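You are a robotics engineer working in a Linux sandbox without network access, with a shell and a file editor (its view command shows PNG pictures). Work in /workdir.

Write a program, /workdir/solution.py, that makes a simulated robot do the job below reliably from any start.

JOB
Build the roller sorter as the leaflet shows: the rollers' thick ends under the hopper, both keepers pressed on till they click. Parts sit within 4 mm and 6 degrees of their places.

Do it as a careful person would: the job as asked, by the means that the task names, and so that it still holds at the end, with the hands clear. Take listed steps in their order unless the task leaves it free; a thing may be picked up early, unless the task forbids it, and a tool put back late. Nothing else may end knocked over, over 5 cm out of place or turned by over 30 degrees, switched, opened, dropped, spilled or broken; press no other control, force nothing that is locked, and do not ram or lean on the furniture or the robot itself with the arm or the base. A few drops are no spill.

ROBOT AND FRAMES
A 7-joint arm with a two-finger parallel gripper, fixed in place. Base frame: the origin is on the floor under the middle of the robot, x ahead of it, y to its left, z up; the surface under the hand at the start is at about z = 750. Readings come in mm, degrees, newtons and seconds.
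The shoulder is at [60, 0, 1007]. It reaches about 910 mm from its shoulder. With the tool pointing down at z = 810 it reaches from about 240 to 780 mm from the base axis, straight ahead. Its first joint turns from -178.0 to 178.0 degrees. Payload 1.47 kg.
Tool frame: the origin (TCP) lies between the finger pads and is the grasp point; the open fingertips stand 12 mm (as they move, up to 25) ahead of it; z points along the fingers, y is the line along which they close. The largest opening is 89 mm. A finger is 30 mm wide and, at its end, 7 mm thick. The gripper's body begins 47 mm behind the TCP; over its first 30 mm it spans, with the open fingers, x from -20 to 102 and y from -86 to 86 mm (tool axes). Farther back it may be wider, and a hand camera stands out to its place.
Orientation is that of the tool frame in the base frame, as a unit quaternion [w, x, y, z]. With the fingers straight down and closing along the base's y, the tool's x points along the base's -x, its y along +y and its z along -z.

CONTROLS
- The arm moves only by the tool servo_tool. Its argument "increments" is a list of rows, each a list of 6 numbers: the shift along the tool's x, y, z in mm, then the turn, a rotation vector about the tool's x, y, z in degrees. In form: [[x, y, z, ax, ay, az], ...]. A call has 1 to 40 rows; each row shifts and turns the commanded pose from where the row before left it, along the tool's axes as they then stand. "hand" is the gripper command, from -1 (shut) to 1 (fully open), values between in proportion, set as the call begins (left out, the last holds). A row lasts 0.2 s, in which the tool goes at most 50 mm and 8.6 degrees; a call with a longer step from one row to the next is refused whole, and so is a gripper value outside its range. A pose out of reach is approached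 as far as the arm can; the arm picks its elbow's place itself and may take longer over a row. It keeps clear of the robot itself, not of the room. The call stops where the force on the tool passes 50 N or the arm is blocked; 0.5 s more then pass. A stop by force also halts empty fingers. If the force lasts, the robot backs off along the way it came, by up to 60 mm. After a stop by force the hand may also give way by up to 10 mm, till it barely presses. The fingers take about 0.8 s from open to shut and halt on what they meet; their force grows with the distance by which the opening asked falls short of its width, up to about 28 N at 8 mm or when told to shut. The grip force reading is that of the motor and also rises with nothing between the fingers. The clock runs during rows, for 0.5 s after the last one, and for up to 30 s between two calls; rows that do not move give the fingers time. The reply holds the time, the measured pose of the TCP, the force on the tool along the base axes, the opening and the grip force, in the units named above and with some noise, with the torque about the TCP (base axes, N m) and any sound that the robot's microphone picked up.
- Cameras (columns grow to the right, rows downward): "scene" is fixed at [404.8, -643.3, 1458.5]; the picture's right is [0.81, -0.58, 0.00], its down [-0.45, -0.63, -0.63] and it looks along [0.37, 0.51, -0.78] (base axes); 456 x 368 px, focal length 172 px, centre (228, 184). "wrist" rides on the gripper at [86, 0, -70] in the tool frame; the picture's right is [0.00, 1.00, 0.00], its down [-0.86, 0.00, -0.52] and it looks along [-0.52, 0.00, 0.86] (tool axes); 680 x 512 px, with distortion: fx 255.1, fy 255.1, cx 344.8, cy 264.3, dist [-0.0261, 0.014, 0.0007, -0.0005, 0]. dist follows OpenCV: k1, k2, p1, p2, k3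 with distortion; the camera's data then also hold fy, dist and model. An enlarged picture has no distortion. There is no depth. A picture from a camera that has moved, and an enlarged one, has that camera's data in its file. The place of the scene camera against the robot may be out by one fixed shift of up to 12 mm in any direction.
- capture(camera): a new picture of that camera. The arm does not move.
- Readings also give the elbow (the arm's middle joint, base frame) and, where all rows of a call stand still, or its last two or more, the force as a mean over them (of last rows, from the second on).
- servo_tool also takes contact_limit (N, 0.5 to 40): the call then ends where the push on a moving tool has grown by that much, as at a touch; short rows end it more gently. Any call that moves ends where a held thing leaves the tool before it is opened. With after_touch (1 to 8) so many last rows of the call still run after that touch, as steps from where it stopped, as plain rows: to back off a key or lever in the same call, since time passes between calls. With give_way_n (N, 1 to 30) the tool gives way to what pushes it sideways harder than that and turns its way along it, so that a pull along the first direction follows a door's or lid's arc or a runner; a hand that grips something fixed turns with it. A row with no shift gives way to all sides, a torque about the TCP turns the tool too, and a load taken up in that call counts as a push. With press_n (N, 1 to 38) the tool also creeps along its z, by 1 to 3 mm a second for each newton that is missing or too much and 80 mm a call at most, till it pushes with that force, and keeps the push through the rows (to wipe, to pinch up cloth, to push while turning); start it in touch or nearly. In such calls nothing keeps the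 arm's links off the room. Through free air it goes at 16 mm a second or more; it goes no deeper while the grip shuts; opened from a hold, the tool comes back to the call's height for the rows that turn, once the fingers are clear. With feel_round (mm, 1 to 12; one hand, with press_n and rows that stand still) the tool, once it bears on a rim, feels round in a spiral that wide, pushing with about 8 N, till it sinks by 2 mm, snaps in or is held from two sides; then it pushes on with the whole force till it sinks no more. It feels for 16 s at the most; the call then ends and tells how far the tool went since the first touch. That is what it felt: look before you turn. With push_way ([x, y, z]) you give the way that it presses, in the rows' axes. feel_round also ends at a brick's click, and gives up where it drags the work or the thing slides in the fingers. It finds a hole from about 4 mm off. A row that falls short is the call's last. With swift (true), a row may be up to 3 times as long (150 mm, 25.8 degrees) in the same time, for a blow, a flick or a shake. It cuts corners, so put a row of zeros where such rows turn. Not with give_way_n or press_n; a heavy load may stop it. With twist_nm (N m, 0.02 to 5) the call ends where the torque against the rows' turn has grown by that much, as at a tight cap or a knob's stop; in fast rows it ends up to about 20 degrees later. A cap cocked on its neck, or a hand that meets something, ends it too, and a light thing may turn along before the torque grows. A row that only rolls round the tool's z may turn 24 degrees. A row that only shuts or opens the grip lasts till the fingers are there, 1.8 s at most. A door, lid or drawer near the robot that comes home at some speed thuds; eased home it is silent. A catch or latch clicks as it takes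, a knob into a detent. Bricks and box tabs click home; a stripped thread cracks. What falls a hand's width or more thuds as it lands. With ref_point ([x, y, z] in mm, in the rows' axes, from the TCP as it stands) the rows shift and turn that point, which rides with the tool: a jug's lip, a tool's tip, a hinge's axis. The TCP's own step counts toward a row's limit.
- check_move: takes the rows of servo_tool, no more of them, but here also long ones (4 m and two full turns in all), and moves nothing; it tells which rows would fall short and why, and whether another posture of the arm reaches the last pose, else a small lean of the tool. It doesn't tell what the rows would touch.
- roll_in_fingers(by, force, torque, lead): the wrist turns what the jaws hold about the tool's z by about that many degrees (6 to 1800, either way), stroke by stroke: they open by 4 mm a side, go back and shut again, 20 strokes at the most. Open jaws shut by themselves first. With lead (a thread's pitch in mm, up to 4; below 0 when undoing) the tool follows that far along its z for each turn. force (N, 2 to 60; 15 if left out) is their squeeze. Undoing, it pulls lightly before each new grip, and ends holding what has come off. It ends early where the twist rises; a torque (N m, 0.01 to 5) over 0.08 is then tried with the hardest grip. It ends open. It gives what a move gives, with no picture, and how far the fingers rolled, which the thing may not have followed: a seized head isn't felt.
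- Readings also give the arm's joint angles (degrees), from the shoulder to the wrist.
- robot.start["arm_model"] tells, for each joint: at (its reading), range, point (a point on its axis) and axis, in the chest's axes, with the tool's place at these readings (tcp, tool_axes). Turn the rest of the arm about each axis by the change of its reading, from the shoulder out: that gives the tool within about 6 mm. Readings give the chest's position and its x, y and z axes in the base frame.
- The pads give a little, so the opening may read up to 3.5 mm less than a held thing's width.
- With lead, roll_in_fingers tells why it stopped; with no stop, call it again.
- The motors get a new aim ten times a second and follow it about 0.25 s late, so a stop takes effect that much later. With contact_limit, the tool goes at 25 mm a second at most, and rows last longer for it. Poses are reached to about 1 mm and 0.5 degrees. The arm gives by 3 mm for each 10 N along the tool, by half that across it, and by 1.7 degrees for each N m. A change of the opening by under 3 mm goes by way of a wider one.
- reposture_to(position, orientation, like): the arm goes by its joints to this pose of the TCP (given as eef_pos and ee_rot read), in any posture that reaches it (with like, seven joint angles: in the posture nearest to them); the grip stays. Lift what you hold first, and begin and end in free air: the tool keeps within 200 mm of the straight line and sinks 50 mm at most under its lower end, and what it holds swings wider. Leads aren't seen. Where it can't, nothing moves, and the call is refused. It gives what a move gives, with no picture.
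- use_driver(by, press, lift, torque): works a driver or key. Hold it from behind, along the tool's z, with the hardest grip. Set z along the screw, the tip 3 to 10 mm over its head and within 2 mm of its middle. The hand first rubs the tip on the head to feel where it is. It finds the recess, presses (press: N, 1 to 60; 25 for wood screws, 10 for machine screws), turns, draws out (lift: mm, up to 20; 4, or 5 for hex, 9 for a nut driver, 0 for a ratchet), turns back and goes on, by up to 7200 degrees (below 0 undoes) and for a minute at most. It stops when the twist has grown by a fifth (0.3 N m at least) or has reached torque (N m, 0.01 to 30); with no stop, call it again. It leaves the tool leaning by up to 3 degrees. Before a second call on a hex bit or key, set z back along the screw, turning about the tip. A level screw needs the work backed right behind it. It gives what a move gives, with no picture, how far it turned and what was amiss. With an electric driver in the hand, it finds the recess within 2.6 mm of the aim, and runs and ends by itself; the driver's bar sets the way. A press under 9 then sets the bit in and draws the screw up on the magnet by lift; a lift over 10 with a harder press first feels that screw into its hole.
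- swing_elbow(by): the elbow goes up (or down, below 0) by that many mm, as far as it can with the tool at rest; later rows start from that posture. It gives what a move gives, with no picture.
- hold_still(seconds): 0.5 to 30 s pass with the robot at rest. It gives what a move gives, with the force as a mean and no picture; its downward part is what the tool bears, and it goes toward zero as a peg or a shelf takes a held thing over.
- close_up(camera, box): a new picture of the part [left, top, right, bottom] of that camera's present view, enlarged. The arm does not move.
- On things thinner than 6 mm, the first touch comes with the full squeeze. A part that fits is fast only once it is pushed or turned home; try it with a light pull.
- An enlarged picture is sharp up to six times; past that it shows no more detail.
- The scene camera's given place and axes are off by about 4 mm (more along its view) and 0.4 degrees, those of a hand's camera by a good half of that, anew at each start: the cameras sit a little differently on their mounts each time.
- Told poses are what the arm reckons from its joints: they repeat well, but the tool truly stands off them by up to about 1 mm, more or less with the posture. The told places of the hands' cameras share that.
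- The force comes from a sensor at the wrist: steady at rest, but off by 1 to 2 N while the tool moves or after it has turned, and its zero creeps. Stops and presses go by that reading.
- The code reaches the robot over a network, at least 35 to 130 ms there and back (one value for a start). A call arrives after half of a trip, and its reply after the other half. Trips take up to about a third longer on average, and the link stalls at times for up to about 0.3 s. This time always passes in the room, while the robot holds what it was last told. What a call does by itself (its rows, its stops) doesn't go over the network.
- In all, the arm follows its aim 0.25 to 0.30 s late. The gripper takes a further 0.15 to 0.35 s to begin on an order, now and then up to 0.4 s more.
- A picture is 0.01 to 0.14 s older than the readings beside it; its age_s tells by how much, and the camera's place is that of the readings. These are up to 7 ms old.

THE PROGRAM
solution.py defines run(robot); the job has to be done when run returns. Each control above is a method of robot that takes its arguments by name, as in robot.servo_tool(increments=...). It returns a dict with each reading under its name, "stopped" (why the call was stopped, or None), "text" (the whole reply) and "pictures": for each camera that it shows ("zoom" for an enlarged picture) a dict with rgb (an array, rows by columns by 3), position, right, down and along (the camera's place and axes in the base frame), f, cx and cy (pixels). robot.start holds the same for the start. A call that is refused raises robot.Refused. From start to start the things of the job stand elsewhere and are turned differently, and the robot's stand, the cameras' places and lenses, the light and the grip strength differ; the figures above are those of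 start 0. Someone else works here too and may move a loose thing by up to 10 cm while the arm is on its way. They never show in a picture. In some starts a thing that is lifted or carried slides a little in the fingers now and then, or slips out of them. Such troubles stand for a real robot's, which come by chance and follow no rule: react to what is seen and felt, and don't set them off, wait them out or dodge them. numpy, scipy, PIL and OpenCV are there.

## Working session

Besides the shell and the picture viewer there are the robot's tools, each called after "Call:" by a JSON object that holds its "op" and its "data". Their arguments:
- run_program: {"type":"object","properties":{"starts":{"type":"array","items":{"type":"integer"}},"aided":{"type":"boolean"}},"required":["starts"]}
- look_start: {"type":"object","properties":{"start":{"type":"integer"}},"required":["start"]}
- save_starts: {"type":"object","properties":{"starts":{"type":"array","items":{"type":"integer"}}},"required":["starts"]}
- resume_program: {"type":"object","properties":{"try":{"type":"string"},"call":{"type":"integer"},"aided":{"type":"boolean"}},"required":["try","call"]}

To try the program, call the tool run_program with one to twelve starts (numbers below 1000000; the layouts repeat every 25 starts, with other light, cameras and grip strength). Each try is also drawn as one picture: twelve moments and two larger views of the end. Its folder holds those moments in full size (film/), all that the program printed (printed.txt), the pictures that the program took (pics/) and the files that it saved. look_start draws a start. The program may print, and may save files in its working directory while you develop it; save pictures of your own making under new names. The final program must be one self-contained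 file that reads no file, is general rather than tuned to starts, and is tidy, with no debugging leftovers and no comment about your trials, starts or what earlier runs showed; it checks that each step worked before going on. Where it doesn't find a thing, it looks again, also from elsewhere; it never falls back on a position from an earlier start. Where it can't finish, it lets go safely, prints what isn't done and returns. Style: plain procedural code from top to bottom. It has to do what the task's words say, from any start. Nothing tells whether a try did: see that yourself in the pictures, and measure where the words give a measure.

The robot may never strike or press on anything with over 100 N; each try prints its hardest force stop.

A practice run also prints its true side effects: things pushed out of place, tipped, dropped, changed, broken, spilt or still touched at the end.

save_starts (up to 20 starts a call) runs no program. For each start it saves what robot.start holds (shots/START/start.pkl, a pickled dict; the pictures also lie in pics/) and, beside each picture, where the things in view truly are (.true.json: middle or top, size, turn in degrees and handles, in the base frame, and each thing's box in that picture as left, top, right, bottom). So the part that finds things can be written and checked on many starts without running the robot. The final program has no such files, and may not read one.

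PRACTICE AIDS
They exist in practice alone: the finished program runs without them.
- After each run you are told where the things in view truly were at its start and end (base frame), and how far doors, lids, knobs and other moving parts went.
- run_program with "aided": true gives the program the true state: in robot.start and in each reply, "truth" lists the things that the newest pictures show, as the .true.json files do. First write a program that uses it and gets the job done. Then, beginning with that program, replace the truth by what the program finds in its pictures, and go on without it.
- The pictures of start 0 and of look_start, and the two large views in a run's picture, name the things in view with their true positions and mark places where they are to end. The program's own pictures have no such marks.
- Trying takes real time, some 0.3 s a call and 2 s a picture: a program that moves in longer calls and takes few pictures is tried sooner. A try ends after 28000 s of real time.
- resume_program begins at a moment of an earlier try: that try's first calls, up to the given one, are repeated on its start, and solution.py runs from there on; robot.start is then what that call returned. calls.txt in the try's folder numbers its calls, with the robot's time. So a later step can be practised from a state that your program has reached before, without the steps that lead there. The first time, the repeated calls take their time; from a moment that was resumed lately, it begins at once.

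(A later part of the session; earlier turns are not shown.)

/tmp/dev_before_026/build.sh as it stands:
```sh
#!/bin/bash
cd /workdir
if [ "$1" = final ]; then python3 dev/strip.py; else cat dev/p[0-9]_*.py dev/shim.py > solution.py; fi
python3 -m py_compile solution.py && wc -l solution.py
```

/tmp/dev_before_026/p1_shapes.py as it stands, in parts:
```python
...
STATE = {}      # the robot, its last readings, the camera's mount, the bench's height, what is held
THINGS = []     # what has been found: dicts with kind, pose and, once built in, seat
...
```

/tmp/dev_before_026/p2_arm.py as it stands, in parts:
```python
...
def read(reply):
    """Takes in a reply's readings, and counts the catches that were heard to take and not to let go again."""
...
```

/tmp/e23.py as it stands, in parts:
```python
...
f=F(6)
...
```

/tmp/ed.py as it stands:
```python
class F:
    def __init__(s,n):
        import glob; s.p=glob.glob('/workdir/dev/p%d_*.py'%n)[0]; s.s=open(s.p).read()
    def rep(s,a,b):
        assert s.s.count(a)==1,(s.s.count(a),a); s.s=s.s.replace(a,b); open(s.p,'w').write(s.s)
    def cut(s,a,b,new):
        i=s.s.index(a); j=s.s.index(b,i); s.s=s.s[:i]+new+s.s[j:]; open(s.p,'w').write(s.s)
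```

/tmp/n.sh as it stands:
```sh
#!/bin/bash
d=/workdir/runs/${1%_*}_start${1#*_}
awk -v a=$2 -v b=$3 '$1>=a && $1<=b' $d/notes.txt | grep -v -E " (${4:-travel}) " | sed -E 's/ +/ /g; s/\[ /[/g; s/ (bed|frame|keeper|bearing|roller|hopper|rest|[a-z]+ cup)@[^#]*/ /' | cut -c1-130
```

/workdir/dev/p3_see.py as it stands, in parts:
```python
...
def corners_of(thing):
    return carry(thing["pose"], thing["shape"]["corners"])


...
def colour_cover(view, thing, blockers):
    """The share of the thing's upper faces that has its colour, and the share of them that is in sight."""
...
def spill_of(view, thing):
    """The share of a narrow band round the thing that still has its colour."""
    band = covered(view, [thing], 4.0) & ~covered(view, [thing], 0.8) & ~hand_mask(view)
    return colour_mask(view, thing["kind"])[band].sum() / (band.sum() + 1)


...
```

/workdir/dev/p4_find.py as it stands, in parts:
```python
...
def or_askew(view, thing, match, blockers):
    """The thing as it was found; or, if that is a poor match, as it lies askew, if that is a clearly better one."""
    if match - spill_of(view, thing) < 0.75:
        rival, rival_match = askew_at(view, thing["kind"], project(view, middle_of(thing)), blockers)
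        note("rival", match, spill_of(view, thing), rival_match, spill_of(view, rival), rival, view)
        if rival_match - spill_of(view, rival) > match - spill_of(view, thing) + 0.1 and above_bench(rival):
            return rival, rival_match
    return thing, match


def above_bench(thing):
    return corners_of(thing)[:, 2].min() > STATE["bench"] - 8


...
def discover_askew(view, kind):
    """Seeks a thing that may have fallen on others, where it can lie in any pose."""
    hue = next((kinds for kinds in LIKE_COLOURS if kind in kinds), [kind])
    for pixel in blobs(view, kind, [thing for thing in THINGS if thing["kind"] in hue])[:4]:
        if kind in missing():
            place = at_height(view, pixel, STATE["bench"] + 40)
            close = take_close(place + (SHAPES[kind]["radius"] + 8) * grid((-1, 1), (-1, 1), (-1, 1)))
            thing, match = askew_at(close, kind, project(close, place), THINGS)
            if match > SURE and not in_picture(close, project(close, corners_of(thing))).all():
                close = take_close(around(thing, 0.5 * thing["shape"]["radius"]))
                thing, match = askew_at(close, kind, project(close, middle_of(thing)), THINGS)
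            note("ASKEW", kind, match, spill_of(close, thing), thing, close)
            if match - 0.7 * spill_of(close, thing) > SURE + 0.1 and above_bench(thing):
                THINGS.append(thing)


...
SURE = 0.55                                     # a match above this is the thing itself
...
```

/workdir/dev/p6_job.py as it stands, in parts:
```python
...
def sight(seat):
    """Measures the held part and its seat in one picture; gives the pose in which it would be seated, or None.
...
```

```bash
cd /workdir; cat dev/p6_job.py
```

```text
# ---------------------------------------------------------------- looking round

def look_down_at(point, height, turn, lean=0.0):
    """Brings the camera over a point, turned by so much from the arm's own plane. Tells whether it got there."""
    reach = norm((point - STATE["arm"]["points"][0])[:2])
    for tilt in (lean, lean + 15, lean + 30):
        tool = overlook(bearing_of(point), reach, height, tilt) @ pose(turn=turn * Z)
        eye, ahead = carry(tool, [86, 0, -70]), tool[:3, :3] @ [-0.35, 0, 0.94]
        if travel(moved(tool, (point - eye - ahead * (point[2] - eye[2]) / ahead[2]) * [1, 1, 0])):
            return True
    return False


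def survey():
    """Looks over the whole bench, and notes the parts and whatever else stands about."""
    views = []
    for bearing, reach, lean in OUTLOOKS:
        if travel(overlook(bearing, reach, 310, lean)):
            views.append(take())
            discover(views[-1], False)
    map_clutter(views)


def seek(kind, *near):
    """Looks for a thing of this kind that is missing: round these points first, then all over the bench.

    If it isn't on the bare bench, it is sought again as lying askew on other things, the sorter first.
    """
    known, bench = len(of_kind(kind)), [overlook(bearing, reach, 0, 0)[:3, 3] for reach in (380, 620)
                                        for bearing in np.sign(reach - 500) * span(50, 25)]
    sorter = [middle_of(bed) for bed in of_kind("bed")]
    rounds = [(near, 200, (0, 100), False), (bench, 240, (0,), False), (sorter + list(near), 230, (0, 100, -100), True),
              (bench, 240, (70,), True)]
    for points, height, turns, askew in rounds:
        for turn, point in itertools.product(turns, points):
            if len(of_kind(kind)) == known and look_down_at(np.r_[point[:2], STATE["bench"]], height, turn):
                note("seek", kind, point)
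                view = take()
                forget_gone(view)
                discover(view, bool(sorter))
                if askew and sorter:
                    discover_askew(view, kind)
    return len(of_kind(kind)) > known


def sight_bed():
    """Measures the bed from several sides; gives each camera's told pose and the bed's pose before it."""
    bed, sightings, slack = of_kind("bed")[0], [], (10, 10, 5, 1, 1, 5)
    for height, turn, lean in [(210, 110, 0), (230, 0, 35), (210, 0, 0), (210, -110, 0)]:
        if look_down_at(carry(bed["pose"], 17 * Z), height, turn, lean):
            view = take_close(corners_of(bed))
            seen, _ = search(view, "bed", [bed["pose"]], [12, 12, 0, 0, 0, 3], others(bed), slack)
            match = match_of(view, seen, others(bed), slack, 1.0)
            note("sighting", match, seen, view)
            if match > SURE:
                sightings.append((view["told"], inverse(view["camera"]) @ seen["pose"]))
    return sightings


def settle_camera():
    """Calibrates the camera on the bed, and measures the things found so far anew. Tells whether that worked."""
    for _ in range(4):
        if not of_kind("bed") and not seek("bed"):
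            return False
        sightings = sight_bed()
        if len(sightings) >= 3 and calibrate(sightings):
            break
        forget(of_kind("bed")[0])
    else:
        return False
    for thing in others(*of_kind("bed")):
        view = thing["view"]
        view["camera"] = view["told"] @ STATE["mount"]
        again, match = search(view, thing["kind"], [levelled(thing)], [8, 8, 0, 0, 0, 4], others(thing), ON_BENCH)
        if match > SURE:
            thing["pose"] = again["pose"]
    return True


# ---------------------------------------------------------------- picking up and putting down

def locate(thing):
    """Measures a loose thing from where the hand is. Tells whether it is still about there."""
    kind, blockers, view = thing["kind"], others(thing), take_close(around(thing, 15))
    results = [search(view, kind, [levelled(thing)], [7, 7, 0, 0, 0, 8], blockers, ON_BENCH)]
    if results[0][1] < 0.8:
        middle = middle_of(thing)
        rivals = search_at(view, kind, project(view, middle), 8, resting_poses(kind, True), blockers)
        rivals.append(search(view, kind, [thing["pose"]], [7, 7, 7, 10, 10, 10], blockers, ASKEW, pose(middle)))
        results += [(rival, match - 0.1) for rival, match in rivals]
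    found, match = best_of(view, results, blockers)
    if match > SURE - 0.15:
        found, match = or_askew(view, found, match, blockers)
    note("locate", match, found, view)
    if match > SURE:
        thing["pose"] = found["pose"]
    return match > SURE


def lost(thing, toward=None):
    """Forgets where a thing was, checks the sorter, and looks for the thing there or on the way toward a point."""
    note("LOST", thing)
    look_at_sorter(0)
    forget(thing)
    way = np.zeros(3) if toward is None else toward - middle_of(thing)
    count = int(norm(way[:2]) / 250) + 1
    seek(thing["kind"], *[middle_of(thing) + way * (k + 0.5) / count for k in range(count)])


def pick_up(thing, grip):
    """Comes down on the thing from above and grips it. Tells whether it was lifted."""
    tool = thing["pose"] @ grip["tool"]
    set_gap(opening(grip["width"], True))
    move(backed(tool, STATE["aim"][2, 3] - tool[2, 3]))
    touch(tool, 8.0, 4.0)
    note("down", tool[:3, 3] - STATE["tool"][:3, 3], STATE["force"])
    if is_at(tool):
        set_gap(grip["width"] - 14)
        note("shut", STATE["gap"], grip["width"], STATE["force"])
        if thing["kind"].endswith("cup") and 1.2 < abs(STATE["gap"] - grip["width"]) < 3.5:
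            thing["pose"] = thing["pose"] @ pose(turn=90 * Z)      # its sides differ by 2 mm only, and were mistaken
        elif abs(STATE["gap"] + 0.5 - grip["width"]) < 3.5:
            off = inverse(STATE["tool"]) @ tool
            in_hand = pose(off[:3, 3] * [1, 0, 1], turn_between(np.eye(4), off) * Y) @ inverse(grip["tool"])
            STATE.update({"held": thing, "grip": grip, "in hand": in_hand})
            move(raised(STATE["aim"], 30), 8.0, hand=-1.0)
            note("lifted", STATE["gap"], STATE["force"])
            return True
        set_gap(opening(max(grip["width"], STATE["gap"]), True))
    note("MISSED", thing)
    move(backed(STATE["aim"], PICK_HOVER))
    return False


def draw_clear(thing):
    """Pinches a part for which no square grip serves as it lies, and draws it a little way toward a free spot."""
    middle, pinches = middle_of(thing), []
    stop, spots = station(thing["kind"], thing["pose"], others(thing), True, PICK_HOVER), free_spots(thing, middle)
    for turn, lean, width in grid(range(0, 360, 15), (0, 15, 30, 45), (30, 50, 77)):
        tips = pose([5, 0, 4 + 15 * np.sin(np.radians(lean))], -lean * Y) @ pose(turn=180 * X)
        tool = pose([*middle[:2], STATE["bench"]], turn * Z) @ tips @ pose(-fingertip(20) * Z)
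        pinches.append({"tool": inverse(thing["pose"]) @ tool, "width": width, "cost": lean / 30 - width / 50})
    pinch = min(pinches, key=lambda pinch: pinch["cost"] + rate(stop, pinch))
    tool, gap = thing["pose"] @ pinch["tool"], opening(pinch["width"], True)
    if not spots or not np.isfinite(rate(stop, pinch)) or corners_of(thing)[:, 2].min() > STATE["bench"] + 4:
        return
    if not (travel(raised(tool, PICK_HOVER), tool) and locate(thing) and norm(middle_of(thing) - middle) < 8):
        return
    set_gap(gap)
    if not touch(moved(tool, (middle_of(thing) - middle) * [1, 1, 0]), 8.0, 4.0):
        set_gap(0)
        way = (spots[0] - middle) * [1, 1, 0]
        note("DRAWN", STATE["gap"], lean_of(tool), thing)
        touch(moved(STATE["aim"], way * 45 / max(norm(way), 45)), 8.0, 4.0)
        set_gap(gap)
    move(raised(STATE["aim"], PICK_HOVER))


def fetch(kind, seats, banned):
    """Picks up a loose part of this kind; gives the pose it is to go to and whether that is a seat, or None."""
    loose = [thing for thing in of_kind(kind) if "seat" not in thing]
    for thing in sorted(loose, key=lambda thing: norm(middle_of(thing) - (bed_pose() @ seats[0])[:3, 3])):
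        planned = plan(thing, seats, banned)
        if planned is None:
            note("NO PLAN", thing)
            continue
        grip, goal, is_seat = planned
        tool = thing["pose"] @ grip["tool"]
        note("plan", kind, grip["width"], lean_of(tool), lean_of(goal @ grip["tool"]), is_seat, tool[:3, 3])
        if not travel(backed(tool, PICK_HOVER), tool):
            banned.add(id(grip))
            lost(thing)
        elif not locate(thing):
            banned.clear()
            lost(thing)
        elif (norm(turn_between(tool, thing["pose"] @ grip["tool"])) < 30
              and np.isfinite(rate(station(kind, thing["pose"], others(thing), True, PICK_HOVER), grip))):
            STATE["origin"] = thing["pose"]
            if pick_up(thing, grip):
                return goal, is_seat
            banned.add(id(grip))
        return None
    if banned:
        banned.clear()
    elif kind in missing():
        seek(kind)
    else:
        draw_clear(loose[0])
        lost(loose[0])
    return None


def held_pose():
    return STATE["tool"] @ STATE["in hand"]


def rate_held(stop):
    """What it costs to bring the held part to a station, as it now sits in the fingers."""
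    return rate(dict(stop, own=np.zeros((0, 3)), rated={}), dict(STATE["grip"], tool=inverse(STATE["in hand"])))


def has_slid():
    change = STATE["in hand"] @ STATE["grip"]["tool"]
    return norm(change[:3, 3]) > 3 or norm(turn_between(np.eye(4), change)) > 4


def measure(view, kind, expected, tight, spreads, axes):
    """Measures a thing that is expected at a pose; gives it and its match.

    It is taken to be there, within the tight slack, unless a search over the spreads finds a clearly better match.
    """
    blockers = [thing for thing in others(STATE["held"])
                if thing["kind"] != kind or norm(thing["pose"][:3, 3] - expected[:3, 3]) > 15]
    best = new_thing(kind, expected)
    match = match_of(view, best, blockers, tight, 1.2, axes)
    for spread, enough in zip(spreads, (0.92, 0.75)):
        if match < enough:
            slack = np.maximum(tight, np.divide(spreads[0], 4))
            found, _ = search(view, kind, [expected], spread, blockers, slack, axes)
            again = match_of(view, found, blockers, slack, 1.2, axes)
            if again - spill_of(view, found) > match - spill_of(view, best) + 0.1:
                best, match = found, again
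    return best, match


def see_held(view):
    """Measures how the part sits in the fingers, where it may have slid. Tells whether it was seen."""
    thing = STATE["held"]
    seen, match = measure(view, thing["kind"], held_pose(), (0.15, 0.4, 0.15, 0.1, 0.15, 0.1),
                          [(5, 1, 5, 0, 8, 0), (15, 1, 15, 0, 25, 0)], STATE["tool"])
    change = inverse(STATE["tool"]) @ seen["pose"] @ inverse(STATE["in hand"])  # dev
    note("held" if norm(change[:3, 3]) + norm(turn_between(np.eye(4), change)) < 2 else "SLID", match, change[:3, 3], turn_between(np.eye(4), change), seen, view)
    if match > SURE:
        STATE["in hand"] = inverse(STATE["tool"]) @ seen["pose"]
    thing["pose"] = held_pose()
    return match > SURE


def carry_over(goal, height):
    """Carries the held part to this height over a pose. Tells whether it got there with it."""
    tool = goal @ inverse(STATE["in hand"])
    return still_held() and travel(raised(tool, height), tool) and still_held()


def bring(goal):
    """Moves the hand so that the held part comes to this pose. Tells whether nothing was in its way."""
    return not touch(goal @ inverse(STATE["in hand"]), 8.0, 5.0)


def lower(goal, limit):
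    """Lowers the held part toward this pose till it is pushed back with this force."""
    touch(raised(goal, -3 - 0.6 * limit) @ inverse(STATE["in hand"]), limit)
    note("lowered", held_pose()[2, 3] - goal[2, 3], STATE["force"], STATE["catches"])


def let_go():
    """Opens the fingers a little and rises clear of what they held."""
    STATE["held"]["pose"] = held_pose()
    set_gap(opening(max(STATE["grip"]["width"], STATE["gap"]), False))
    STATE["held"] = None
    move(backed(STATE["aim"], 50), 10.0)


def set_down(goal):
    """Stands the held part on the bench at this pose; if something is in the way there, it keeps it."""
    thing = STATE["held"]
    if carry_over(goal, 50):
        see_held(take_close(around(new_thing(thing["kind"], held_pose()), 20)))
        if bring(raised(goal, 8)):
            lower(goal, 5.0)
        if still_held() and held_pose()[2, 3] < goal[2, 3] + 6:
            let_go()
            thing["pose"] = goal
        elif still_held():
            note("OCCUPIED", held_pose()[2, 3] - goal[2, 3])
            move(raised(STATE["aim"], 50), 10.0)
    if STATE["held"] and still_held():
        STATE["bare"] = STATE["bare"][np.linalg.norm(STATE["bare"] - goal[:3, 3], axis=1) > 80]


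def free_hand():
    """Sets a part that is still in the fingers down on the bench, or looks for one that has slipped out."""
    thing, origin = STATE["held"], STATE["origin"]
    if not still_held():
        set_gap(0)
        STATE["grip"] = dict(STATE["grip"], width=max(STATE["gap"], 8))
    if still_held():
        note("ASIDE", thing)
        look_at_sorter(0)
        stops = [stop for spot in free_spots(thing, STATE["tool"][:3, 3])
                 for stop in stops_at(thing, spot, held_pose()[2, 2] < 0.8)]
        costs = [rate_held(stop) + lean_of(stop["pose"] @ inverse(STATE["in hand"])) / 20 for stop in stops]
        for goal in [stops[index]["pose"] for index in np.argsort(costs)[:3] if np.isfinite(costs[index])] + [origin]:
            if STATE["held"]:
                set_down(goal)
    if STATE["held"]:
        note("SLIPPED", STATE["gap"], STATE["tool"][:3, 3])
        if still_held():
            touch(raised(STATE["aim"], STATE["bench"] + 20 - STATE["aim"][2, 3]), 5.0, 4.0)
        let_go()
        thing["pose"] = origin
        lost(thing, STATE["tool"][:3, 3])


# ---------------------------------------------------------------- setting in

def see_sorter(view, frame):
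    """Fits the bed, with what is built on it, starting from this pose; gives the match."""
    group = built()
    for thing in group:
        thing["pose"] = frame @ thing.get("seat", np.eye(4))
    if STATE["held"]:
        STATE["held"]["pose"] = held_pose()
    match = fit(view, group, others(*group), (5, 5, 1, 0.1, 0.1, 2), 4.0)
    note("sorter", match, group, view)
    return match


def find_sorter():
    """Measures the sorter from here, or else finds it anew from higher up. Tells whether it was seen."""
    before = bed_pose()
    if see_sorter(take(), before) > SURE:
        return True
    for turn in (0, 90, -90):
        if look_down_at(before[:3, 3], 260, turn):
            view, blockers = take(), others(*built())
            if see_sorter(view, before) > SURE + 0.1:
                return True
            for shift in sorted(grid(span(100, 50), span(100, 50), [0]), key=norm):
                found, _ = search(view, "bed", [moved(before, shift)], [30, 30, 0, 0, 0, 40], blockers, ON_BENCH)
                if norm(turn_between(before, found["pose"])) < 90 and see_sorter(view, found["pose"]) > SURE + 0.1:
                    return True
    for thing in built():
        thing["pose"] = before @ thing.get("seat", np.eye(4))
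    return False


def look_at_sorter(turn):
    """Goes over the sorter and measures it. Tells whether it was seen."""
    return look_down_at(bed_pose()[:3, 3], 290, turn) and find_sorter()


def come_over(seat):
    """Brings the held part close over its seat, looking from high up and from there whether the sorter has moved."""
    for _ in range(4):
        if not (carry_over(bed_pose() @ seat, high_over(seat)) and find_sorter()):
            return False
        goal = bed_pose() @ seat
        if (is_at(raised(goal, high_over(seat)) @ inverse(STATE["in hand"]), 10)
                and bring(raised(goal, seat_depth(STATE["held"]) + 25)) and see_sorter(take(), bed_pose()) > SURE):
            return True
    return False


def sight(seat):
    """Measures the held part and its seat in one picture; gives the pose in which it would be seated, or None.

    A seat that the hand hides is taken to be where it was last seen.
    """
    thing, group = STATE["held"], built()
    thing["pose"] = held_pose()
    view = take_close(np.vstack([around(thing, 15), around(new_thing(thing["kind"], bed_pose() @ seat), 25)]))
    if thing["kind"] in ("bearing", "keeper"):
        group = [one for one in group[1:] if one["kind"] in ("frame", "bearing") and one["seat"][0, 3] == seat[0, 3]]
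    seen = see_held(view)
    in_sight = len(seen_edges(view, group, others(*group))[0]) > 30
    match = fit(view, group, others(*group), (2, 2, 0.5, 0.15, 0.15, 1), 1.5) if in_sight else 1.0
    note("seat", match, group, view)
    goal = group[0]["pose"] @ inverse(group[0].get("seat", np.eye(4))) @ seat
    note("off", (middle_of(thing) - carry(goal, thing["shape"]["middle"])) @ goal[:3, :3], turn_between(goal, thing["pose"]))
    return goal if seen and match > 0.4 and still_held() else None


def sits_at(thing, goal):
    return (norm(middle_of(thing) - carry(goal, thing["shape"]["middle"])) < 2.5
            and norm(turn_between(goal, thing["pose"])) < 3.5)


def feel_in():
    """Feels round on the rim on which the held part bears, till it sinks in."""
    follow([STATE["aim"]] * 3, press_n=11, feel_round=3, push_way=(-STATE["aim"][2, :3]).tolist())
    STATE["aim"] = STATE["tool"]
    touch(raised(STATE["aim"], -5), 2.0)


def set_in(seat):
    """Aligns the held part over its seat by sight and lowers it in by feel. Tells whether it went home.

    Where it lands on a rim it feels round, unless that would rock a frame; else it is lifted and tried again,
    with allowance for how far the arm drifted on its way down.
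    """
    thing, clicks = STATE["held"], STATE["catches"]
    above, drift, goal = seat_depth(thing) + 4, np.zeros(3), sight(seat)
    if goal is None or (has_slid() and not np.isfinite(rate_held(seat_station(thing, seat)))):
        return False
    for nudge in NUDGES:
        bring(raised(goal, above))
        goal = sight(seat)
        if goal is None:
            break
        bring(raised(goal @ pose(nudge - drift), above))
        lower(goal @ pose(nudge - drift), 15.0)
        if thing["kind"] not in ("bearing", "roller") and 3 < held_pose()[2, 3] - goal[2, 3] < above - 2:
            feel_in()
            note("felt", held_pose()[2, 3] - goal[2, 3], STATE["force"])
        if STATE["catches"] > clicks:
            return True
        goal = sight(seat)
        if goal is not None and sits_at(thing, goal):
            return True
        note("STUCK", thing)
        move(raised(STATE["aim"], (bed_pose() @ seat)[2, 3] + above - held_pose()[2, 3]), 4.0)
        if goal is None:
            break
        drift = np.clip(drift + 0.6 * (carry(inverse(goal), thing["pose"][:3, 3]) * [1, 1, 0] - nudge), -2, 2)
    if still_held():
        move(raised(STATE["aim"], 20), 8.0)
    return False


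def inspect(thing, seat):
    """Looks at a part that should be in its seat, and notes where it lies. Tells whether it was seen."""
    thing["pose"] = goal = bed_pose() @ seat
    view = take_close(around(thing, 25))
    seen, match = measure(view, thing["kind"], goal, IN_SEAT,
                          [(4, 4, 4, 6, 6, 4), (10, 10, 10, 20, 20, 10)], pose(middle_of(thing)))
    note("after", match, (middle_of(seen) - carry(goal, thing["shape"]["middle"])) @ goal[:3, :3], turn_between(goal, seen["pose"]), seen, view)
    if match > SURE:
        thing["pose"] = seen["pose"]
    return match > SURE


def seat_part(seat):
    """Carries the held part to its seat, sets it in and checks it. Tells whether it sits there."""
    thing, clicks = STATE["held"], STATE["catches"]
    for _ in range(3):
        if not (come_over(seat) and set_in(seat)):
            return False
        let_go()
        seen = inspect(thing, seat) or (look_down_at(middle_of(thing), 230, 0) and inspect(thing, seat))
        if STATE["catches"] > clicks or (seen and sits_at(thing, bed_pose() @ seat)):
            thing.update(seat=seat, pose=bed_pose() @ seat)
            return thing["kind"] != "keeper" or clicks_home(thing)
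        if not seen:
            lost(thing)
            return False
        note("NOT SEATED", thing)
        tool = thing["pose"] @ STATE["grip"]["tool"]
        if not travel(raised(tool, 50), tool) or not pick_up(thing, STATE["grip"]):
            return False
    return False


def press_home(keeper, force):
    """Presses on a keeper's middle with the shut fingertips."""
    stop = station("keeper", keeper["pose"], others(keeper), False, 45)
    pushes = [{"tool": pose(20 * Z, turn * Z) @ pose(turn=(180 + lean) * X) @ pose([0, -lean / 3, -fingertip(0)]),
               "width": 0, "cost": lean / 10} for turn in range(0, 360, 45) for lean in (0, 20)]
    push = min(pushes, key=lambda push: push["cost"] + rate(stop, push))
    tool = keeper["pose"] @ push["tool"]
    if np.isfinite(rate(stop, push)) and travel(raised(tool, 45), tool):
        set_gap(0)
        touch(tool, 8.0, 4.0)
        touch(raised(tool, -12 - 0.6 * force), force)
        note("PRESSED", STATE["tool"][2, 3] - tool[2, 3], STATE["force"], STATE["catches"])
        move(raised(tool, 45), 10.0)
        set_gap(FULL_GAP / 2)


def clicks_home(keeper):
    """Presses on a keeper that sits on its frame till it has been heard to click. Tells whether it has.

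    Its two faces look alike, but it catches only one way up: one that stays silent is noted as upside down.
    """
    wanted = len([thing for thing in built() if thing["kind"] == "keeper"])
    for force in (12.0, 25.0):
        if STATE["catches"] < wanted:
            press_home(keeper, force)
    if STATE["catches"] < wanted:
        note("FLIP", keeper)
        keeper["pose"] = bed_pose() @ keeper.pop("seat") @ pose(12 * Z, 180 * Y)
    return "seat" in keeper


def build_in(kind, place):
    """Fetches a part of this kind and seats it at this place on the bed. Tells whether it sits there."""
    seats, banned = [pose(place, turn * Z) for turn in ((0,) if kind in ("roller", "hopper") else (0, 180))], set()
    for _ in range(25):
        goal, is_seat = fetch(kind, seats, banned) or (None, False)
        if is_seat and seat_part(min(seats, key=lambda seat: norm(turn_between(bed_pose() @ seat, goal)))):
            return True
        if goal is not None and not is_seat:
            set_down(goal)
        if STATE["held"]:
            if is_seat and still_held():
                banned |= grips_like(kind, STATE["grip"])
            free_hand()
    return False


def misplaced():
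    """Looks at the whole sorter from two sides, with the hand clear; gives the parts that show out of their seats."""
    doubted, confirmed = [], []
    for turn in (90, 0):
        if look_at_sorter(turn):
            view = take_close(corners_of(built()[0]))
            for thing in built()[1:]:
                if colour_cover(view, thing, others(thing))[1] > 0.5:
                    seen, match = measure(view, thing["kind"], thing["pose"], IN_SEAT, [], None)
                    note("final", match, middle_of(seen) - middle_of(thing), seen, view)
                    (confirmed if match > SURE and sits_at(seen, thing["pose"]) else doubted).append(id(thing))
    return [thing["kind"] for thing in built() if id(thing) in doubted and id(thing) not in confirmed]


def build(steps):
    """Takes the steps in their order for as long as they work; gives the parts that are not in place at the end."""
    left = list(steps)
    try:
        while left and build_in(*left[0]):
            left.pop(0)
    except STATE["robot"].Refused as refusal:
        print("The robot refused a call:", refusal)
        if STATE["held"]:
            free_hand()
    undone = misplaced() + [kind for kind, _ in left]
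    if STATE["catches"] < 2 and "keeper" not in undone:
        undone.append("keeper")
    return undone


def run(robot):
    THINGS.clear()
    STATE.update(robot=robot, mount=np.eye(4), bench=BENCH_HEIGHT, held=None, catches=0, clutter=np.zeros((0, 3)))
    read(robot.start)
    learn_arm(robot.start)
    STATE["aim"] = STATE["tool"]
    learn_bench_hue(view_of(robot.start["pictures"]["wrist"]))
    survey()
    if not settle_camera():
        print("Not done: the bed was not found, so nothing is built.")
        return
    undone = build(STEPS)
    print("Not done: " + ", ".join(undone) if undone else "The sorter is built.")


OUTLOOKS = [(0, 400, 10), (30, 420, 15), (33, 640, 31), (0, 620, 31), (-36, 640, 31), (-30, 420, 15)]
IN_SEAT = (0.7, 0.7, 0.4, 0.3, 0.3, 0.5)
NUDGES = [(0, 0, 0), (0, 0, 0), (0, 1.2, 0), (0, -1.2, 0), (0.8, 0, 0), (-0.8, 0, 0), (0, 0, 0), (0, 2, 0), (0, -2, 0),
          (1.6, 0, 0), (-1.6, 0, 0)]
STEPS = ([(colour + " cup", (x, 0, 8)) for colour, x in [("red", -63), ("green", 0), ("yellow", 63)]]
         + [("frame", (x, 0, 8)) for x in (-112, 112)]
         + [("bearing", (x, y, 70)) for x in (-112, 112) for y in (20, -20)]
         + [("roller", (0, y, 83)) for y in (20, -20)]
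         + [("keeper", (x, 0, 90)) for x in (-112, 112)] + [("hopper", (-68, 0, 103))])
```

```bash
cd /workdir; cat dev/show.py dev/shim.py; ls runs/028_start230 | head; ls runs/028_start230 | wc -l; K=0.5 C=4 python3 dev/show.py 028_230 3 5 6 8 9 14 15 32
```

```text
exec(open('/workdir/dev/lib.py').read())
L=load_log(sys.argv[1]); ims=[]; lab=[]; k=float(os.environ.get('K',1))
for a in sys.argv[2:]:
    if a[0]=='c': ims.append(cv2.resize(np.ascontiguousarray(picture_of(L,int(a[1:]))['rgb'][::-1,::-1]),None,fx=k,fy=k)); lab.append(a); continue
    v,th,al=shot(L,int(a)); ims.append(overlay(v,th,k,al)); lab.append(f"#{a} {L['shots'][int(a)]['tag']}")
sheet(ims,cols=int(os.environ.get('C',3)),labels=lab)


# ======== development only
import pickle, time, traceback, json
np.set_printoptions(precision=2, suppress=True, linewidth=200)
NOTES, REPLIES, SHOTS = [], [], []
def note(tag, *args):
    words, things, view = [], [], None
    for a in args:
        if isinstance(a, dict) and 'image' in a: view = a
        elif isinstance(a, dict): things.append(a)
        elif isinstance(a, list) and a and isinstance(a[0], dict): things += a
        elif isinstance(a, (float, np.floating)): words.append(f'{a:.2f}')
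        else: words.append(str(a).replace('\n', ' '))
    if things: words.append(f"{things[0]['kind']}@{middle_of(things[0]).round(1)}y{np.degrees(np.arctan2(things[0]['pose'][1,0],things[0]['pose'][0,0])):.1f}")
    line = f"{len(REPLIES)} {tag} " + ' '.join(words)
    if view is not None:
        line += f' #{len(SHOTS)}'
        SHOTS.append({'tag': tag, 'call': view.get('call'), 'camera': view['camera'], 'tool': view['hand']['pose'], 'gap': view.get('gap'),
                      'things': [(t['kind'], t['pose'].copy()) for t in things], 'all': [(t['kind'], t['pose'].copy()) for t in THINGS if not any(t is u for u in things) and not any(t['kind']==u['kind'] and norm(middle_of(t)-middle_of(u))<15 for u in things)]})
    NOTES.append(line)
    if ECHO: print(line)
ECHO = False
_view_of = view_of
def view_of(picture):
    v = _view_of(picture); v['call'] = len(REPLIES); v['gap'] = STATE['gap']; return v
class Recorder:
    def __init__(s, robot): s.robot, s.start, s.Refused = robot, robot.start, robot.Refused
    def __getattr__(s, name):
        def call(**k):
            try: r = getattr(s.robot, name)(**k)
            except s.Refused as e:
                REPLIES.append((name, k, {'refused': str(e)})); note('REFUSED', name, str(e)[:200]); raise
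            REPLIES.append((name, k, {**r, 'pictures': {c: {**p, 'rgb': cv2.imencode('.jpg', np.ascontiguousarray(p['rgb']), [cv2.IMWRITE_JPEG_QUALITY, 96, cv2.IMWRITE_JPEG_SAMPLING_FACTOR, cv2.IMWRITE_JPEG_SAMPLING_FACTOR_444])[1]} for c, p in (r.get('pictures') or {}).items()}}))
            if r.get('stopped') and 'contact_limit' not in k: note('STOPPED', name, r['stopped'], r.get('contact_force'))
            return r
        return call
_run = run
def run(robot):
    t0 = time.process_time()
    try: (_resume if RESUME else _run)(Recorder(robot))
    except Exception: print(traceback.format_exc()[-1200:])
    open('notes.txt', 'w').write('\n'.join(NOTES) + '\n')
    pickle.dump({'start': robot.start, 'replies': REPLIES, 'shots': SHOTS, 'checkpoints': CHECKPOINTS, 'hue': STATE.get('bench hue')}, open('log.pkl', 'wb'))
    print('calls', len(REPLIES), 'cpu', round(time.process_time() - t0), '|'.join(' '.join(l.split('@')[0].split()[:4]) for l in NOTES if l.split()[1].isupper() and l.split()[1] != 'STEP')[:600])
CHECKPOINTS = {}
_build_in = build_in
def build_in(kind, place):
    note('STEP', kind, place)
    CHECKPOINTS[len(REPLIES)] = pickle.dumps({'things': [{k: v for k, v in t.items() if k in ('kind', 'pose', 'seat')} for t in THINGS], 'step': STEPS.index((kind, place)),
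        'state': {k: ({a: b for a, b in v.items() if a in ('focal', 'centre', 'told', 'camera', 'size')} | {'hand': {'pose': v['hand']['pose']}} if k == 'wide' else v) for k, v in STATE.items() if k != 'robot'}})
    return _build_in(kind, place)
RESUME = None
def _resume(robot):
    import base64, zlib
    c = pickle.loads(zlib.decompress(base64.b85decode(RESUME)))
    THINGS[:] = [dict(t, shape=SHAPES[t['kind']]) for t in c['things']]; STATE.update({'catches': 0} | c['state'], robot=robot)
    if 'joint angles' in robot.start: read(robot.start); STATE['aim'] = STATE['tool']
    print('undone', build(STEPS[c['step']:]))
calls.txt
film
film.png
log.pkl
notes.txt
pics
printed.txt
solution.py
8
```

View /tmp/m.png

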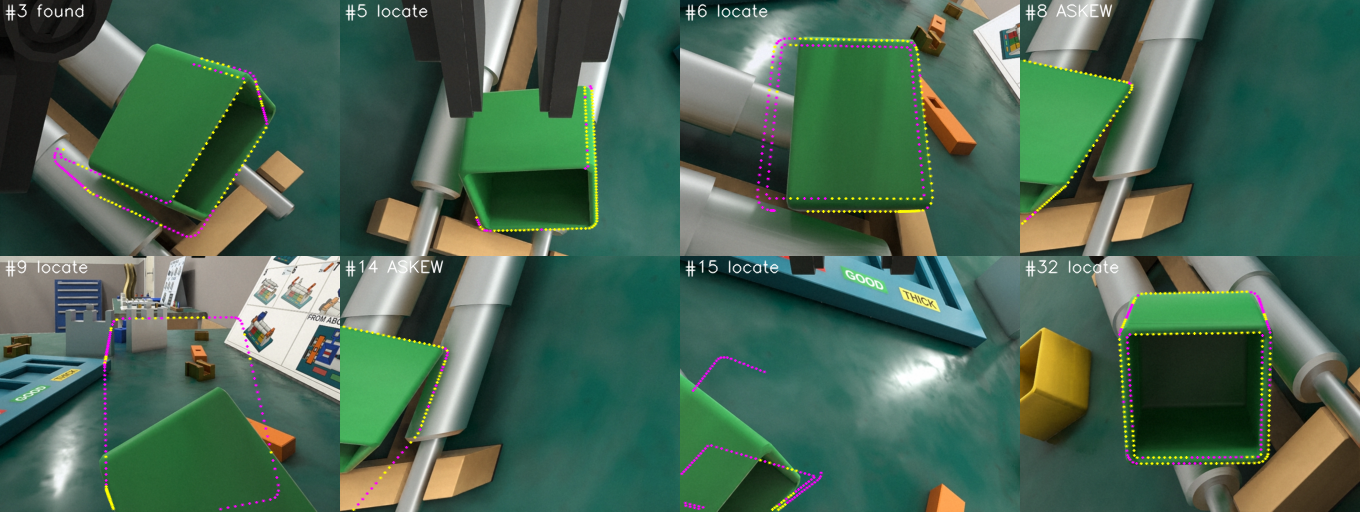

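```bash
cd /workdir; cp -r dev /tmp/dev_before_029; python3 - <<'E'
exec(open('/tmp/ed.py').read()); f=F(4)
f.rep('''        if rival_match - spill_of(view, rival) > match - spill_of(view, thing) + 0.1 and above_bench(rival):
''','''        better = rival_match - spill_of(view, rival) > match - spill_of(view, thing) + 0.1
        if better and credible(view, rival, blockers):
''')
f.rep('''def above_bench(thing):
    return corners_of(thing)[:, 2].min() > STATE["bench"] - 8
''','''def credible(view, thing, blockers):
    """Whether a thing that was found askew is above the bench and mostly in sight."""
    return corners_of(thing)[:, 2].min() > STATE["bench"] - 8 and colour_cover(view, thing, blockers)[1] > 0.65
''')
f.rep('''> SURE + 0.1 and above_bench(thing):''','''> SURE + 0.1 and credible(close, thing, THINGS):''')
E
grep -n "credible\|above_bench" dev/p*.py; cat dev/resume.py; head -3 runs/028_start230/calls.txt; cat runs/028_start230/printed.txt | head; grep -n "STEP" runs/025_start230/notes.txt | head -4; cat dev/stress.py
```

```text
dev/p4_find.py:173:        if better and credible(view, rival, blockers):
dev/p4_find.py:178:def credible(view, thing, blockers):
dev/p4_find.py:204:            if match - 0.7 * spill_of(close, thing) > SURE + 0.1 and credible(close, thing, THINGS):
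import pickle,sys,base64,zlib,os
d='/workdir/runs/%s_start%s'%tuple(sys.argv[1].split('_')); C=pickle.load(open(d+'/log.pkl','rb'))['checkpoints']
os.system('/workdir/dev/build.sh')
print({k:pickle.loads(v)['step'] for k,v in C.items()})
k=[k for k,v in C.items() if pickle.loads(v)['step']==int(sys.argv[2])][0]
open('/workdir/solution.py','a').write('RESUME = %r\n'%base64.b85encode(zlib.compress(C[k]))); print('call',k,d)
1 3.9 s reposture_to
2 4.0 s capture
3 5.0 s close_up
undone []
calls 670 cpu 537 2 LOST green cup|13 LOST green cup|45 ASKEW green cup|48 LOST green cup|80 ASKEW green cup|83 LOST green cup|117 ASKEW green cup|120 LOST green cup|153 ASKEW green cup|156 LOST green cup|189 ASKEW green cup|192 LOST green cup|226 ASKEW green cup|229 LOST green cup|261 ASKEW green cup|264 LOST green cup|296 ASKEW green cup|299 ASKEW green cup|318 STOPPED servo_tool stopped|320 SLID 0.94 [-0.36|320 STUCK green cup|326 STOPPED servo_tool stopped|523 STOPPED reposture_to the|524 SLIPPED 0.00 [|526 LOST roller|599 HEARD snap|611 MISSED keeper|629 SLID 0.92 [-3.17|634 STOPPED servo_tool stopped|634 
30:35 STEP red cup (-63, 0, 8)
51:57 STEP green cup (0, 0, 8)
_carry_over = carry_over
DICE = None
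DROPPED = []
def carry_over(goal, height):
    global DICE
    if DICE is None: DICE = np.random.default_rng(int(abs(STATE['mount'][0, 3]) * 1e6))
    thing = STATE['held']; tool = raised(goal @ inverse(STATE['in hand']), height)
    far = norm((tool - STATE['tool'])[:2, 3]) > 100
    if still_held() and far and len(DROPPED) < 5 and DICE.random() < (0.5 if thing['kind'] in ('roller', 'hopper') else 0.25):
        start = raised(STATE['aim'], max(0, 900 + 60 * DICE.random() - STATE['aim'][2, 3])); share = 0.1 + 0.65 * DICE.random()
        mid = between(start, raised(tool, max(0, start[2, 3] - tool[2, 3])), share)
        if travel(mid) and still_held():
            DROPPED.append(thing['kind']); set_gap(FULL_GAP); note('DROPPED', thing['kind'], round(share, 2)); set_gap(0); return False
    return _carry_over(goal, height)
```

```bash
cd /workdir; python3 dev/resume.py 025_230 1
```

```text
1970 solution.py
{35: 0, 57: 1}
call 57 /workdir/runs/025_start230
```

```bash
cd /workdir; /tmp/n.sh 025_230 57 100 "travel|sorter" | head -30; sed -n 57,80p runs/025_start230/calls.txt; python3 - <<'E'
import pickle
L=pickle.load(open('/workdir/runs/028_start230/log.pkl','rb')); print(L['start']['time'], L['start']['eef_pos'])
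E
```

```text
57 after 0.98 [0.33 0.77 -0.5 ] [0.17 0.6 0.06] #28
57 STEP green cup (0, 0, 8)
57 plan green cup 52 14.99 15.03 True [658.61 -396.08 795.89]
61 locate 0.94 #29
64 down [-0.84 0.01 -0.45] [-0.1 0.3 0.1]
65 shut 52.10 52 [-0.3 0.6 0. ]
66 lifted 52.10 [-0.3 -0.1 -0.5]
68 REFUSED reposture_to it found no way there; nothing moved
69 REFUSED reposture_to it found no way there; nothing moved
74 DROPPED green cup 0.39
76 SLIPPED 0.00 [583.8 -232.8 926.9]
78 LOST 
81 seek green cup [622.92 -314.53 875.07]
83 rival 0.63 0.24 0.98 0.00 #31
83 found green cup 0.98 0.00 #32
83 NO PLAN 
83 LOST 
86 seek green cup [621.9 -222.15 799.45]
88 seek green cup [621.9 -222.15 799.45]
90 seek green cup [304.26 290.9 751.76]
93 seek green cup [404.4 160.39 751.76]
95 seek green cup [440. -0.2 751.76]
97 seek green cup [404.4 -160.79 751.76]
99 seek green cup [304.26 -291.3 751.76]
57 108.1 s close_up
58 110.4 s servo_tool
59 113.5 s reposture_to
60 117.5 s servo_tool
61 117.6 s close_up
62 119.5 s servo_tool
63 120.3 s servo_tool
64 124.4 s servo_tool
65 126.0 s servo_tool
66 127.4 s servo_tool
67 131.6 s servo_tool
68 134.0 s reposture_to
69 136.3 s reposture_to
70 139.9 s reposture_to
71 142.8 s servo_tool
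72 144.4 s servo_tool
73 146.9 s servo_tool
74 147.9 s servo_tool
75 149.7 s servo_tool
76 151.3 s servo_tool
77 155.5 s reposture_to
78 155.6 s capture
79 157.7 s reposture_to
80 157.8 s capture
155.4 [510.1, 28.5, 1042.0]
```

Call:
{"op": "resume_program", "data": {"try": "025_start230", "call": 77}}

```text
start 230: the program ran to its end; ended at 1700 s after 416 calls; force stops 0; side effects: none; picture: runs/029_start230/film.png
truly, at the start (base frame, mm): sorter bed middle [463.0, 25.0, 817.0], turned 66.0 degrees; red catch cup middle [782.0, -305.0, 771.0], turned 78.0 degrees; green catch cup middle [664.0, -398.0, 771.0], turned 14.0 degrees; yellow catch cup middle [488.0, -371.0, 771.0], turned -11.0 degrees; end frame middle [657.0, 268.0, 796.0], turned -63.0 degrees; bronze bearing middle [795.0, 351.0, 760.0], turned -16.0 degrees; bronze bearing middle [422.0, 257.0, 760.0], turned 60.0 degrees; end frame middle [550.0, 240.0, 796.0], turned -107.0 degrees; bronze bearing middle [403.0, 350.0, 760.0], turned 33.0 degrees; bronze bearing middle [707.0, 80.0, 760.0], turned -70.0 degrees; stepped roller middle [533.0, -206.0, 773.0], turned 99.0 degrees; stepped roller middle [543.0, -267.0, 773.0], turned 99.0 degrees; blue hopper middle [637.0, 380.0, 772.0], turned 132.0 degrees; orange keeper middle [739.0, 192.0, 756.0], turned 169.0 degrees; orange keeper middle [694.0, -78.0, 756.0], turned 29.0 degrees; roller rest middle [544.0, -235.0, 763.0], turned 9.0 degrees
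truly, at the end (base frame, mm): sorter bed middle [463.0, 25.0, 817.0], turned 66.0 degrees; red catch cup middle [437.0, -33.0, 779.0], turned -114.0 degrees; green catch cup middle [462.0, 25.0, 779.0], turned -113.0 degrees; yellow catch cup middle [488.0, 83.0, 779.0], turned 66.0 degrees; end frame middle [508.0, 128.0, 805.0], turned -113.0 degrees; bronze bearing middle [505.0, 179.0, 768.0], turned 64.0 degrees; bronze bearing middle [399.0, -70.0, 830.0], turned 66.0 degrees; end frame middle [417.0, -78.0, 805.0], turned -114.0 degrees; bronze bearing middle [489.0, 136.0, 830.0], turned -113.0 degrees; bronze bearing middle [436.0, -86.0, 830.0], turned -114.0 degrees; stepped roller middle [533.0, -206.0, 773.0], turned 99.0 degrees; stepped roller middle [543.0, -267.0, 773.0], turned 99.0 degrees; blue hopper middle [637.0, 380.0, 772.0], turned 132.0 degrees; orange keeper middle [739.0, 192.0, 756.0], turned 169.0 degrees; orange keeper middle [694.0, -78.0, 756.0], turned 29.0 degrees; roller rest middle [544.0, -235.0, 763.0], turned 9.0 degrees
truly, parts that move: second cardboard box left flap turns from -90 (shut) to 60 (open) degrees: 7 at the start, 7 to 7 on the way, 7 at the end
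undone ['bearing', 'roller', 'roller', 'keeper', 'keeper', 'hopper']
calls 416 cpu 931 2 LOST green cup|21 SLID 1.00 [-0.73|32 MISSED green cup|73 SLID 0.94 [1.46|211 HEARD thud|211 BUMPED [570.2 241.6|213 SLIPPED 0.00 [|215 LOST bearing|236 LOST bearing|249 LOST bearing|262 LOST bearing|275 LOST bearing|297 LOST bearing|310 LOST bearing|332 LOST bearing|354 LOST bearing|376 LOST bearing|389 LOST bearing
```

```bash
cd /workdir; /tmp/n.sh 029_230 195 420 "XXXX" | head -150
```

```text
197 after 0.89 [0.52 -0.8 -0.78] [0.07 -0.03 0.41] #76
197 STEP bearing (112, -20, 70)
197 plan bearing 28 30.00 30.00 False [772.05 356.73 784.27]
197 travel 3 899.42 849.27 [34.78 66.6 -7.96 41.76 -18.72 52.9 57.68]
200 locate 0.95 #77
200 plan bearing 28 45.00 45.00 False [773.43 356.95 783.22]
200 travel 2 849.27 848.22 [38.69 59.67 -11.21 59.91 -41.4 37.92 79.6 ]
202 locate 0.97 #78
205 down [-0.11 0.08 0.01] [-0.1 -0.1 0.2]
206 shut 28.10 28 [0. 0. 0.4]
207 lifted 28.10 [-0.3 0.4 -0.6]
207 travel 3 1031.76 1031.76 [8.38 25.44 -0.19 80.57 41.94 91.68 -114.85]
211 HEARD thud
211 BUMPED [570.2 241.6 931.4] [0.5 -0.5 0.3]
213 SLIPPED 0.00 [569.9 241.3 1031.3]
215 LOST 
215 travel 2 1081.34 1041.76 [3.7 -5.53 0.03 110.74 -0. 74.78 0.01]
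217 sorter 0.80 #79
217 travel 2 1041.76 951.76 [25.47 25.16 0.01 90.66 -0.01 49.17 0.02]
218 seek bearing [682.02 296. 920.98]
219 travel 2 951.76 951.76 [24.28 52.1 -0.03 41.95 0.02 85.94 98.8 ]
220 seek bearing [682.02 296. 920.98]
222 found bearing 0.27 0.02 #80
222 travel 2 951.76 991.76 [49.99 -12.38 0.03 125.93 0. 66.43 0.01]
223 seek bearing [304.26 290.9 751.76]
225 found bearing 0.30 0.03 #81
225 travel 2 991.76 991.76 [24.99 -12.38 0.03 125.93 0. 66.43 0.01]
227 seek bearing [404.4 160.39 751.76]
229 rival 0.64 0.28 1.00 0.00 #82
229 found bearing 1.00 0.00 #83
229 plan bearing 28 3.60 45.00 False [504.37 179.56 796.15]
229 travel 2 991.76 941.76 [23.36 5.39 -0.42 114.23 -2.43 63.24 139.68]
232 rival 1.00 0.60 1.00 0.82 #84
232 locate 1.00 #85
232 plan bearing 28 0.00 0.00 False [503.52 175.87 797.53]
232 travel 2 941.76 941.76 [21.68 2.88 -0.02 117.87 -0. 59.24 -42.54]
236 locate 0.37 #86
236 LOST 
236 travel 2 941.76 1041.76 [3.74 -5.51 0.03 110.73 -0. 74.78 0.01]
239 sorter 0.81 #87
239 travel 2 1041.76 951.76 [21.13 4.1 -0.01 114.67 -0. 61.22 0.01]
240 seek bearing [500.6 169.83 767.76]
242 rival 0.42 0.10 0.97 0.00 #88
242 found bearing 0.97 0.00 #89
242 plan bearing 28 3.71 45.00 False [503.37 179.78 795.94]
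242 travel 2 951.76 941.76 [23.56 5.22 -0.45 114.45 -2.62 63.2 140.06]
245 rival 1.00 0.56 0.96 0.77 #90
245 locate 1.00 #91
245 plan bearing 28 0.00 0.00 False [502.95 176.53 797.53]
245 travel 2 941.76 941.76 [21.78 2.82 -0.02 117.94 -0. 59.23 -42.17]
249 locate 0.34 #92
249 LOST 
249 travel 2 941.76 1041.76 [3.74 -5.54 0.03 110.75 -0. 74.78 0.01]
252 sorter 0.80 #93
252 travel 2 1041.76 951.76 [21.23 4.04 -0.01 114.74 -0. 61.21 0.01]
253 seek bearing [500.01 170.51 767.76]
255 rival 0.42 0.10 0.96 0.00 #94
255 found bearing 0.96 0.00 #95
255 plan bearing 28 3.77 45.00 False [503.41 179.98 795.88]
255 travel 2 951.76 941.76 [23.72 5.13 -0.49 114.58 -2.84 63.06 140.24]
258 rival 0.99 0.55 0.91 0.23 #96
258 locate 0.99 #97
258 plan bearing 28 0.00 0.00 False [502.96 176.37 797.53]
258 travel 2 941.76 941.76 [21.76 2.81 -0.02 117.95 -0. 59.23 -42.29]
262 locate 0.33 #98
262 LOST 
262 travel 2 941.76 1041.76 [3.7 -5.53 0.03 110.75 -0. 74.78 0.01]
265 sorter 0.80 #99
265 travel 2 1041.76 951.76 [21.21 4.03 -0.01 114.75 -0. 61.21 0.01]
266 seek bearing [500.03 170.35 767.76]
268 rival 0.41 0.10 0.94 0.00 #100
268 found bearing 0.94 0.00 #101
268 plan bearing 28 3.80 45.00 False [503.62 179.58 795.99]
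268 travel 2 951.76 941.76 [23.65 5.19 -0.48 114.5 -2.82 63.15 140.18]
271 rival 0.97 0.56 0.59 0.04 #102
271 locate 0.97 #103
271 plan bearing 28 0.00 0.00 False [503.03 176.25 797.53]
271 travel 2 941.76 941.76 [21.75 2.82 -0.02 117.94 -0. 59.23 -42.4 ]
275 locate 0.37 #104
275 LOST 
275 travel 2 941.76 1041.76 [3.71 -5.54 0.03 110.76 -0. 74.78 0.01]
278 sorter 0.80 #105
278 travel 2 1041.76 951.76 [21.19 4.04 -0.01 114.74 -0. 61.21 0.01]
279 seek bearing [500.1 170.22 767.76]
281 found bearing 0.37 0.10 #106
281 travel 2 951.76 951.76 [19.44 0.9 -0.02 118.49 -0. 60.61 98.25]
282 seek bearing [500.1 170.22 767.76]
284 rival 0.72 0.35 0.92 0.41 #107
284 found bearing 0.72 0.35 #108
284 travel 2 951.76 991.76 [49.99 -12.38 0.03 125.93 0. 66.43 0.01]
285 seek bearing [304.26 290.9 751.76]
287 found bearing 0.30 0.02 #109
287 travel 2 991.76 991.76 [24.99 -12.38 0.03 125.93 0. 66.43 0.01]
288 seek bearing [404.4 160.39 751.76]
290 rival 0.64 0.27 1.00 0.00 #110
290 found bearing 1.00 0.00 #111
290 plan bearing 28 3.57 45.00 False [504.35 179.52 796.03]
290 travel 2 991.76 941.76 [23.38 5.33 -0.43 114.32 -2.45 63.15 139.77]
293 rival 1.00 0.60 1.00 0.12 #112
293 locate 1.00 #113
293 plan bearing 28 0.00 0.00 False [503.59 175.93 797.53]
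293 travel 2 941.76 941.76 [21.69 2.89 -0.02 117.85 -0. 59.24 -42.54]
297 locate 0.36 #114
297 LOST 
297 travel 2 941.76 1041.76 [3.75 -5.54 0.03 110.75 -0. 74.78 0.01]
300 sorter 0.81 #115
300 travel 2 1041.76 951.76 [21.13 4.11 -0.01 114.65 -0. 61.23 0.01]
301 seek bearing [500.68 169.89 767.76]
303 rival 0.41 0.10 0.96 0.00 #116
303 found bearing 0.96 0.00 #117
303 plan bearing 28 3.63 45.00 False [503.08 179.61 795.4 ]
303 travel 2 951.76 941.76 [23.79 4.78 -0.51 115.08 -2.99 62.6 140.19]
306 rival 1.00 0.56 0.96 0.16 #118
306 locate 1.00 #119
306 plan bearing 28 0.00 0.00 False [502.88 176.33 797.53]
306 travel 2 941.76 941.76 [21.76 2.8 -0.02 117.97 -0. 59.23 -42.21]
310 locate 0.36 #120
310 LOST 
310 travel 2 941.76 1041.76 [3.74 -5.55 0.03 110.76 -0. 74.78 0.01]
313 sorter 0.81 #121
313 travel 2 1041.76 951.76 [21.21 4.01 -0.01 114.77 -0. 61.21 0.01]
314 seek bearing [499.94 170.31 767.76]
316 found bearing 0.39 0.11 #122
316 travel 2 951.76 951.76 [19.46 0.87 -0.02 118.51 -0. 60.61 98.25]
317 seek bearing [499.94 170.31 767.76]
319 rival 0.73 0.35 0.97 0.47 #123
319 found bearing 0.73 0.35 #124
319 travel 2 951.76 991.76 [49.99 -12.38 0.03 125.93 0. 66.43 0.01]
320 seek bearing [304.26 290.9 751.76]
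322 found bearing 0.32 0.08 #125
322 travel 2 991.76 991.76 [24.99 -12.38 0.03 125.93 0. 66.43 0.01]
323 seek bearing [404.4 160.39 751.76]
325 rival 0.66 0.27 0.99 0.00 #126
325 found bearing 0.99 0.00 #127
325 plan bearing 28 3.59 45.00 False [504.44 179.47 796.01]
325 travel 2 991.76 941.76 [23.36 5.38 -0.42 114.26 -2.43 63.21 139.68]
328 rival 1.00 0.65 1.00 0.39 #128
328 locate 1.00 #129
328 plan bearing 28 0.00 0.00 False [505.49 174.77 797.53]
328 travel 2 941.76 941.76 [21.47 3.14 -0.01 117.56 -0. 59.3 -42.73]
332 locate 0.37 #130
332 LOST 
332 travel 2 941.76 1041.76 [3.74 -5.57 0.03 110.79 -0. 74.77 0.01]
335 sorter 0.80 #131
335 travel 2 1041.76 951.76 [20.92 4.36 -0.01 114.35 -0. 61.28 0.01]
336 seek bearing [502.57 168.74 767.76]
338 found bearing 0.37 0.10 #132
338 travel 2 951.76 951.76 [19.18 1.26 -0.02 118.07 -0. 60.67 98.26]
339 seek bearing [502.57 168.74 767.76]
341 rival 0.72 0.34 0.77 0.27 #133
```

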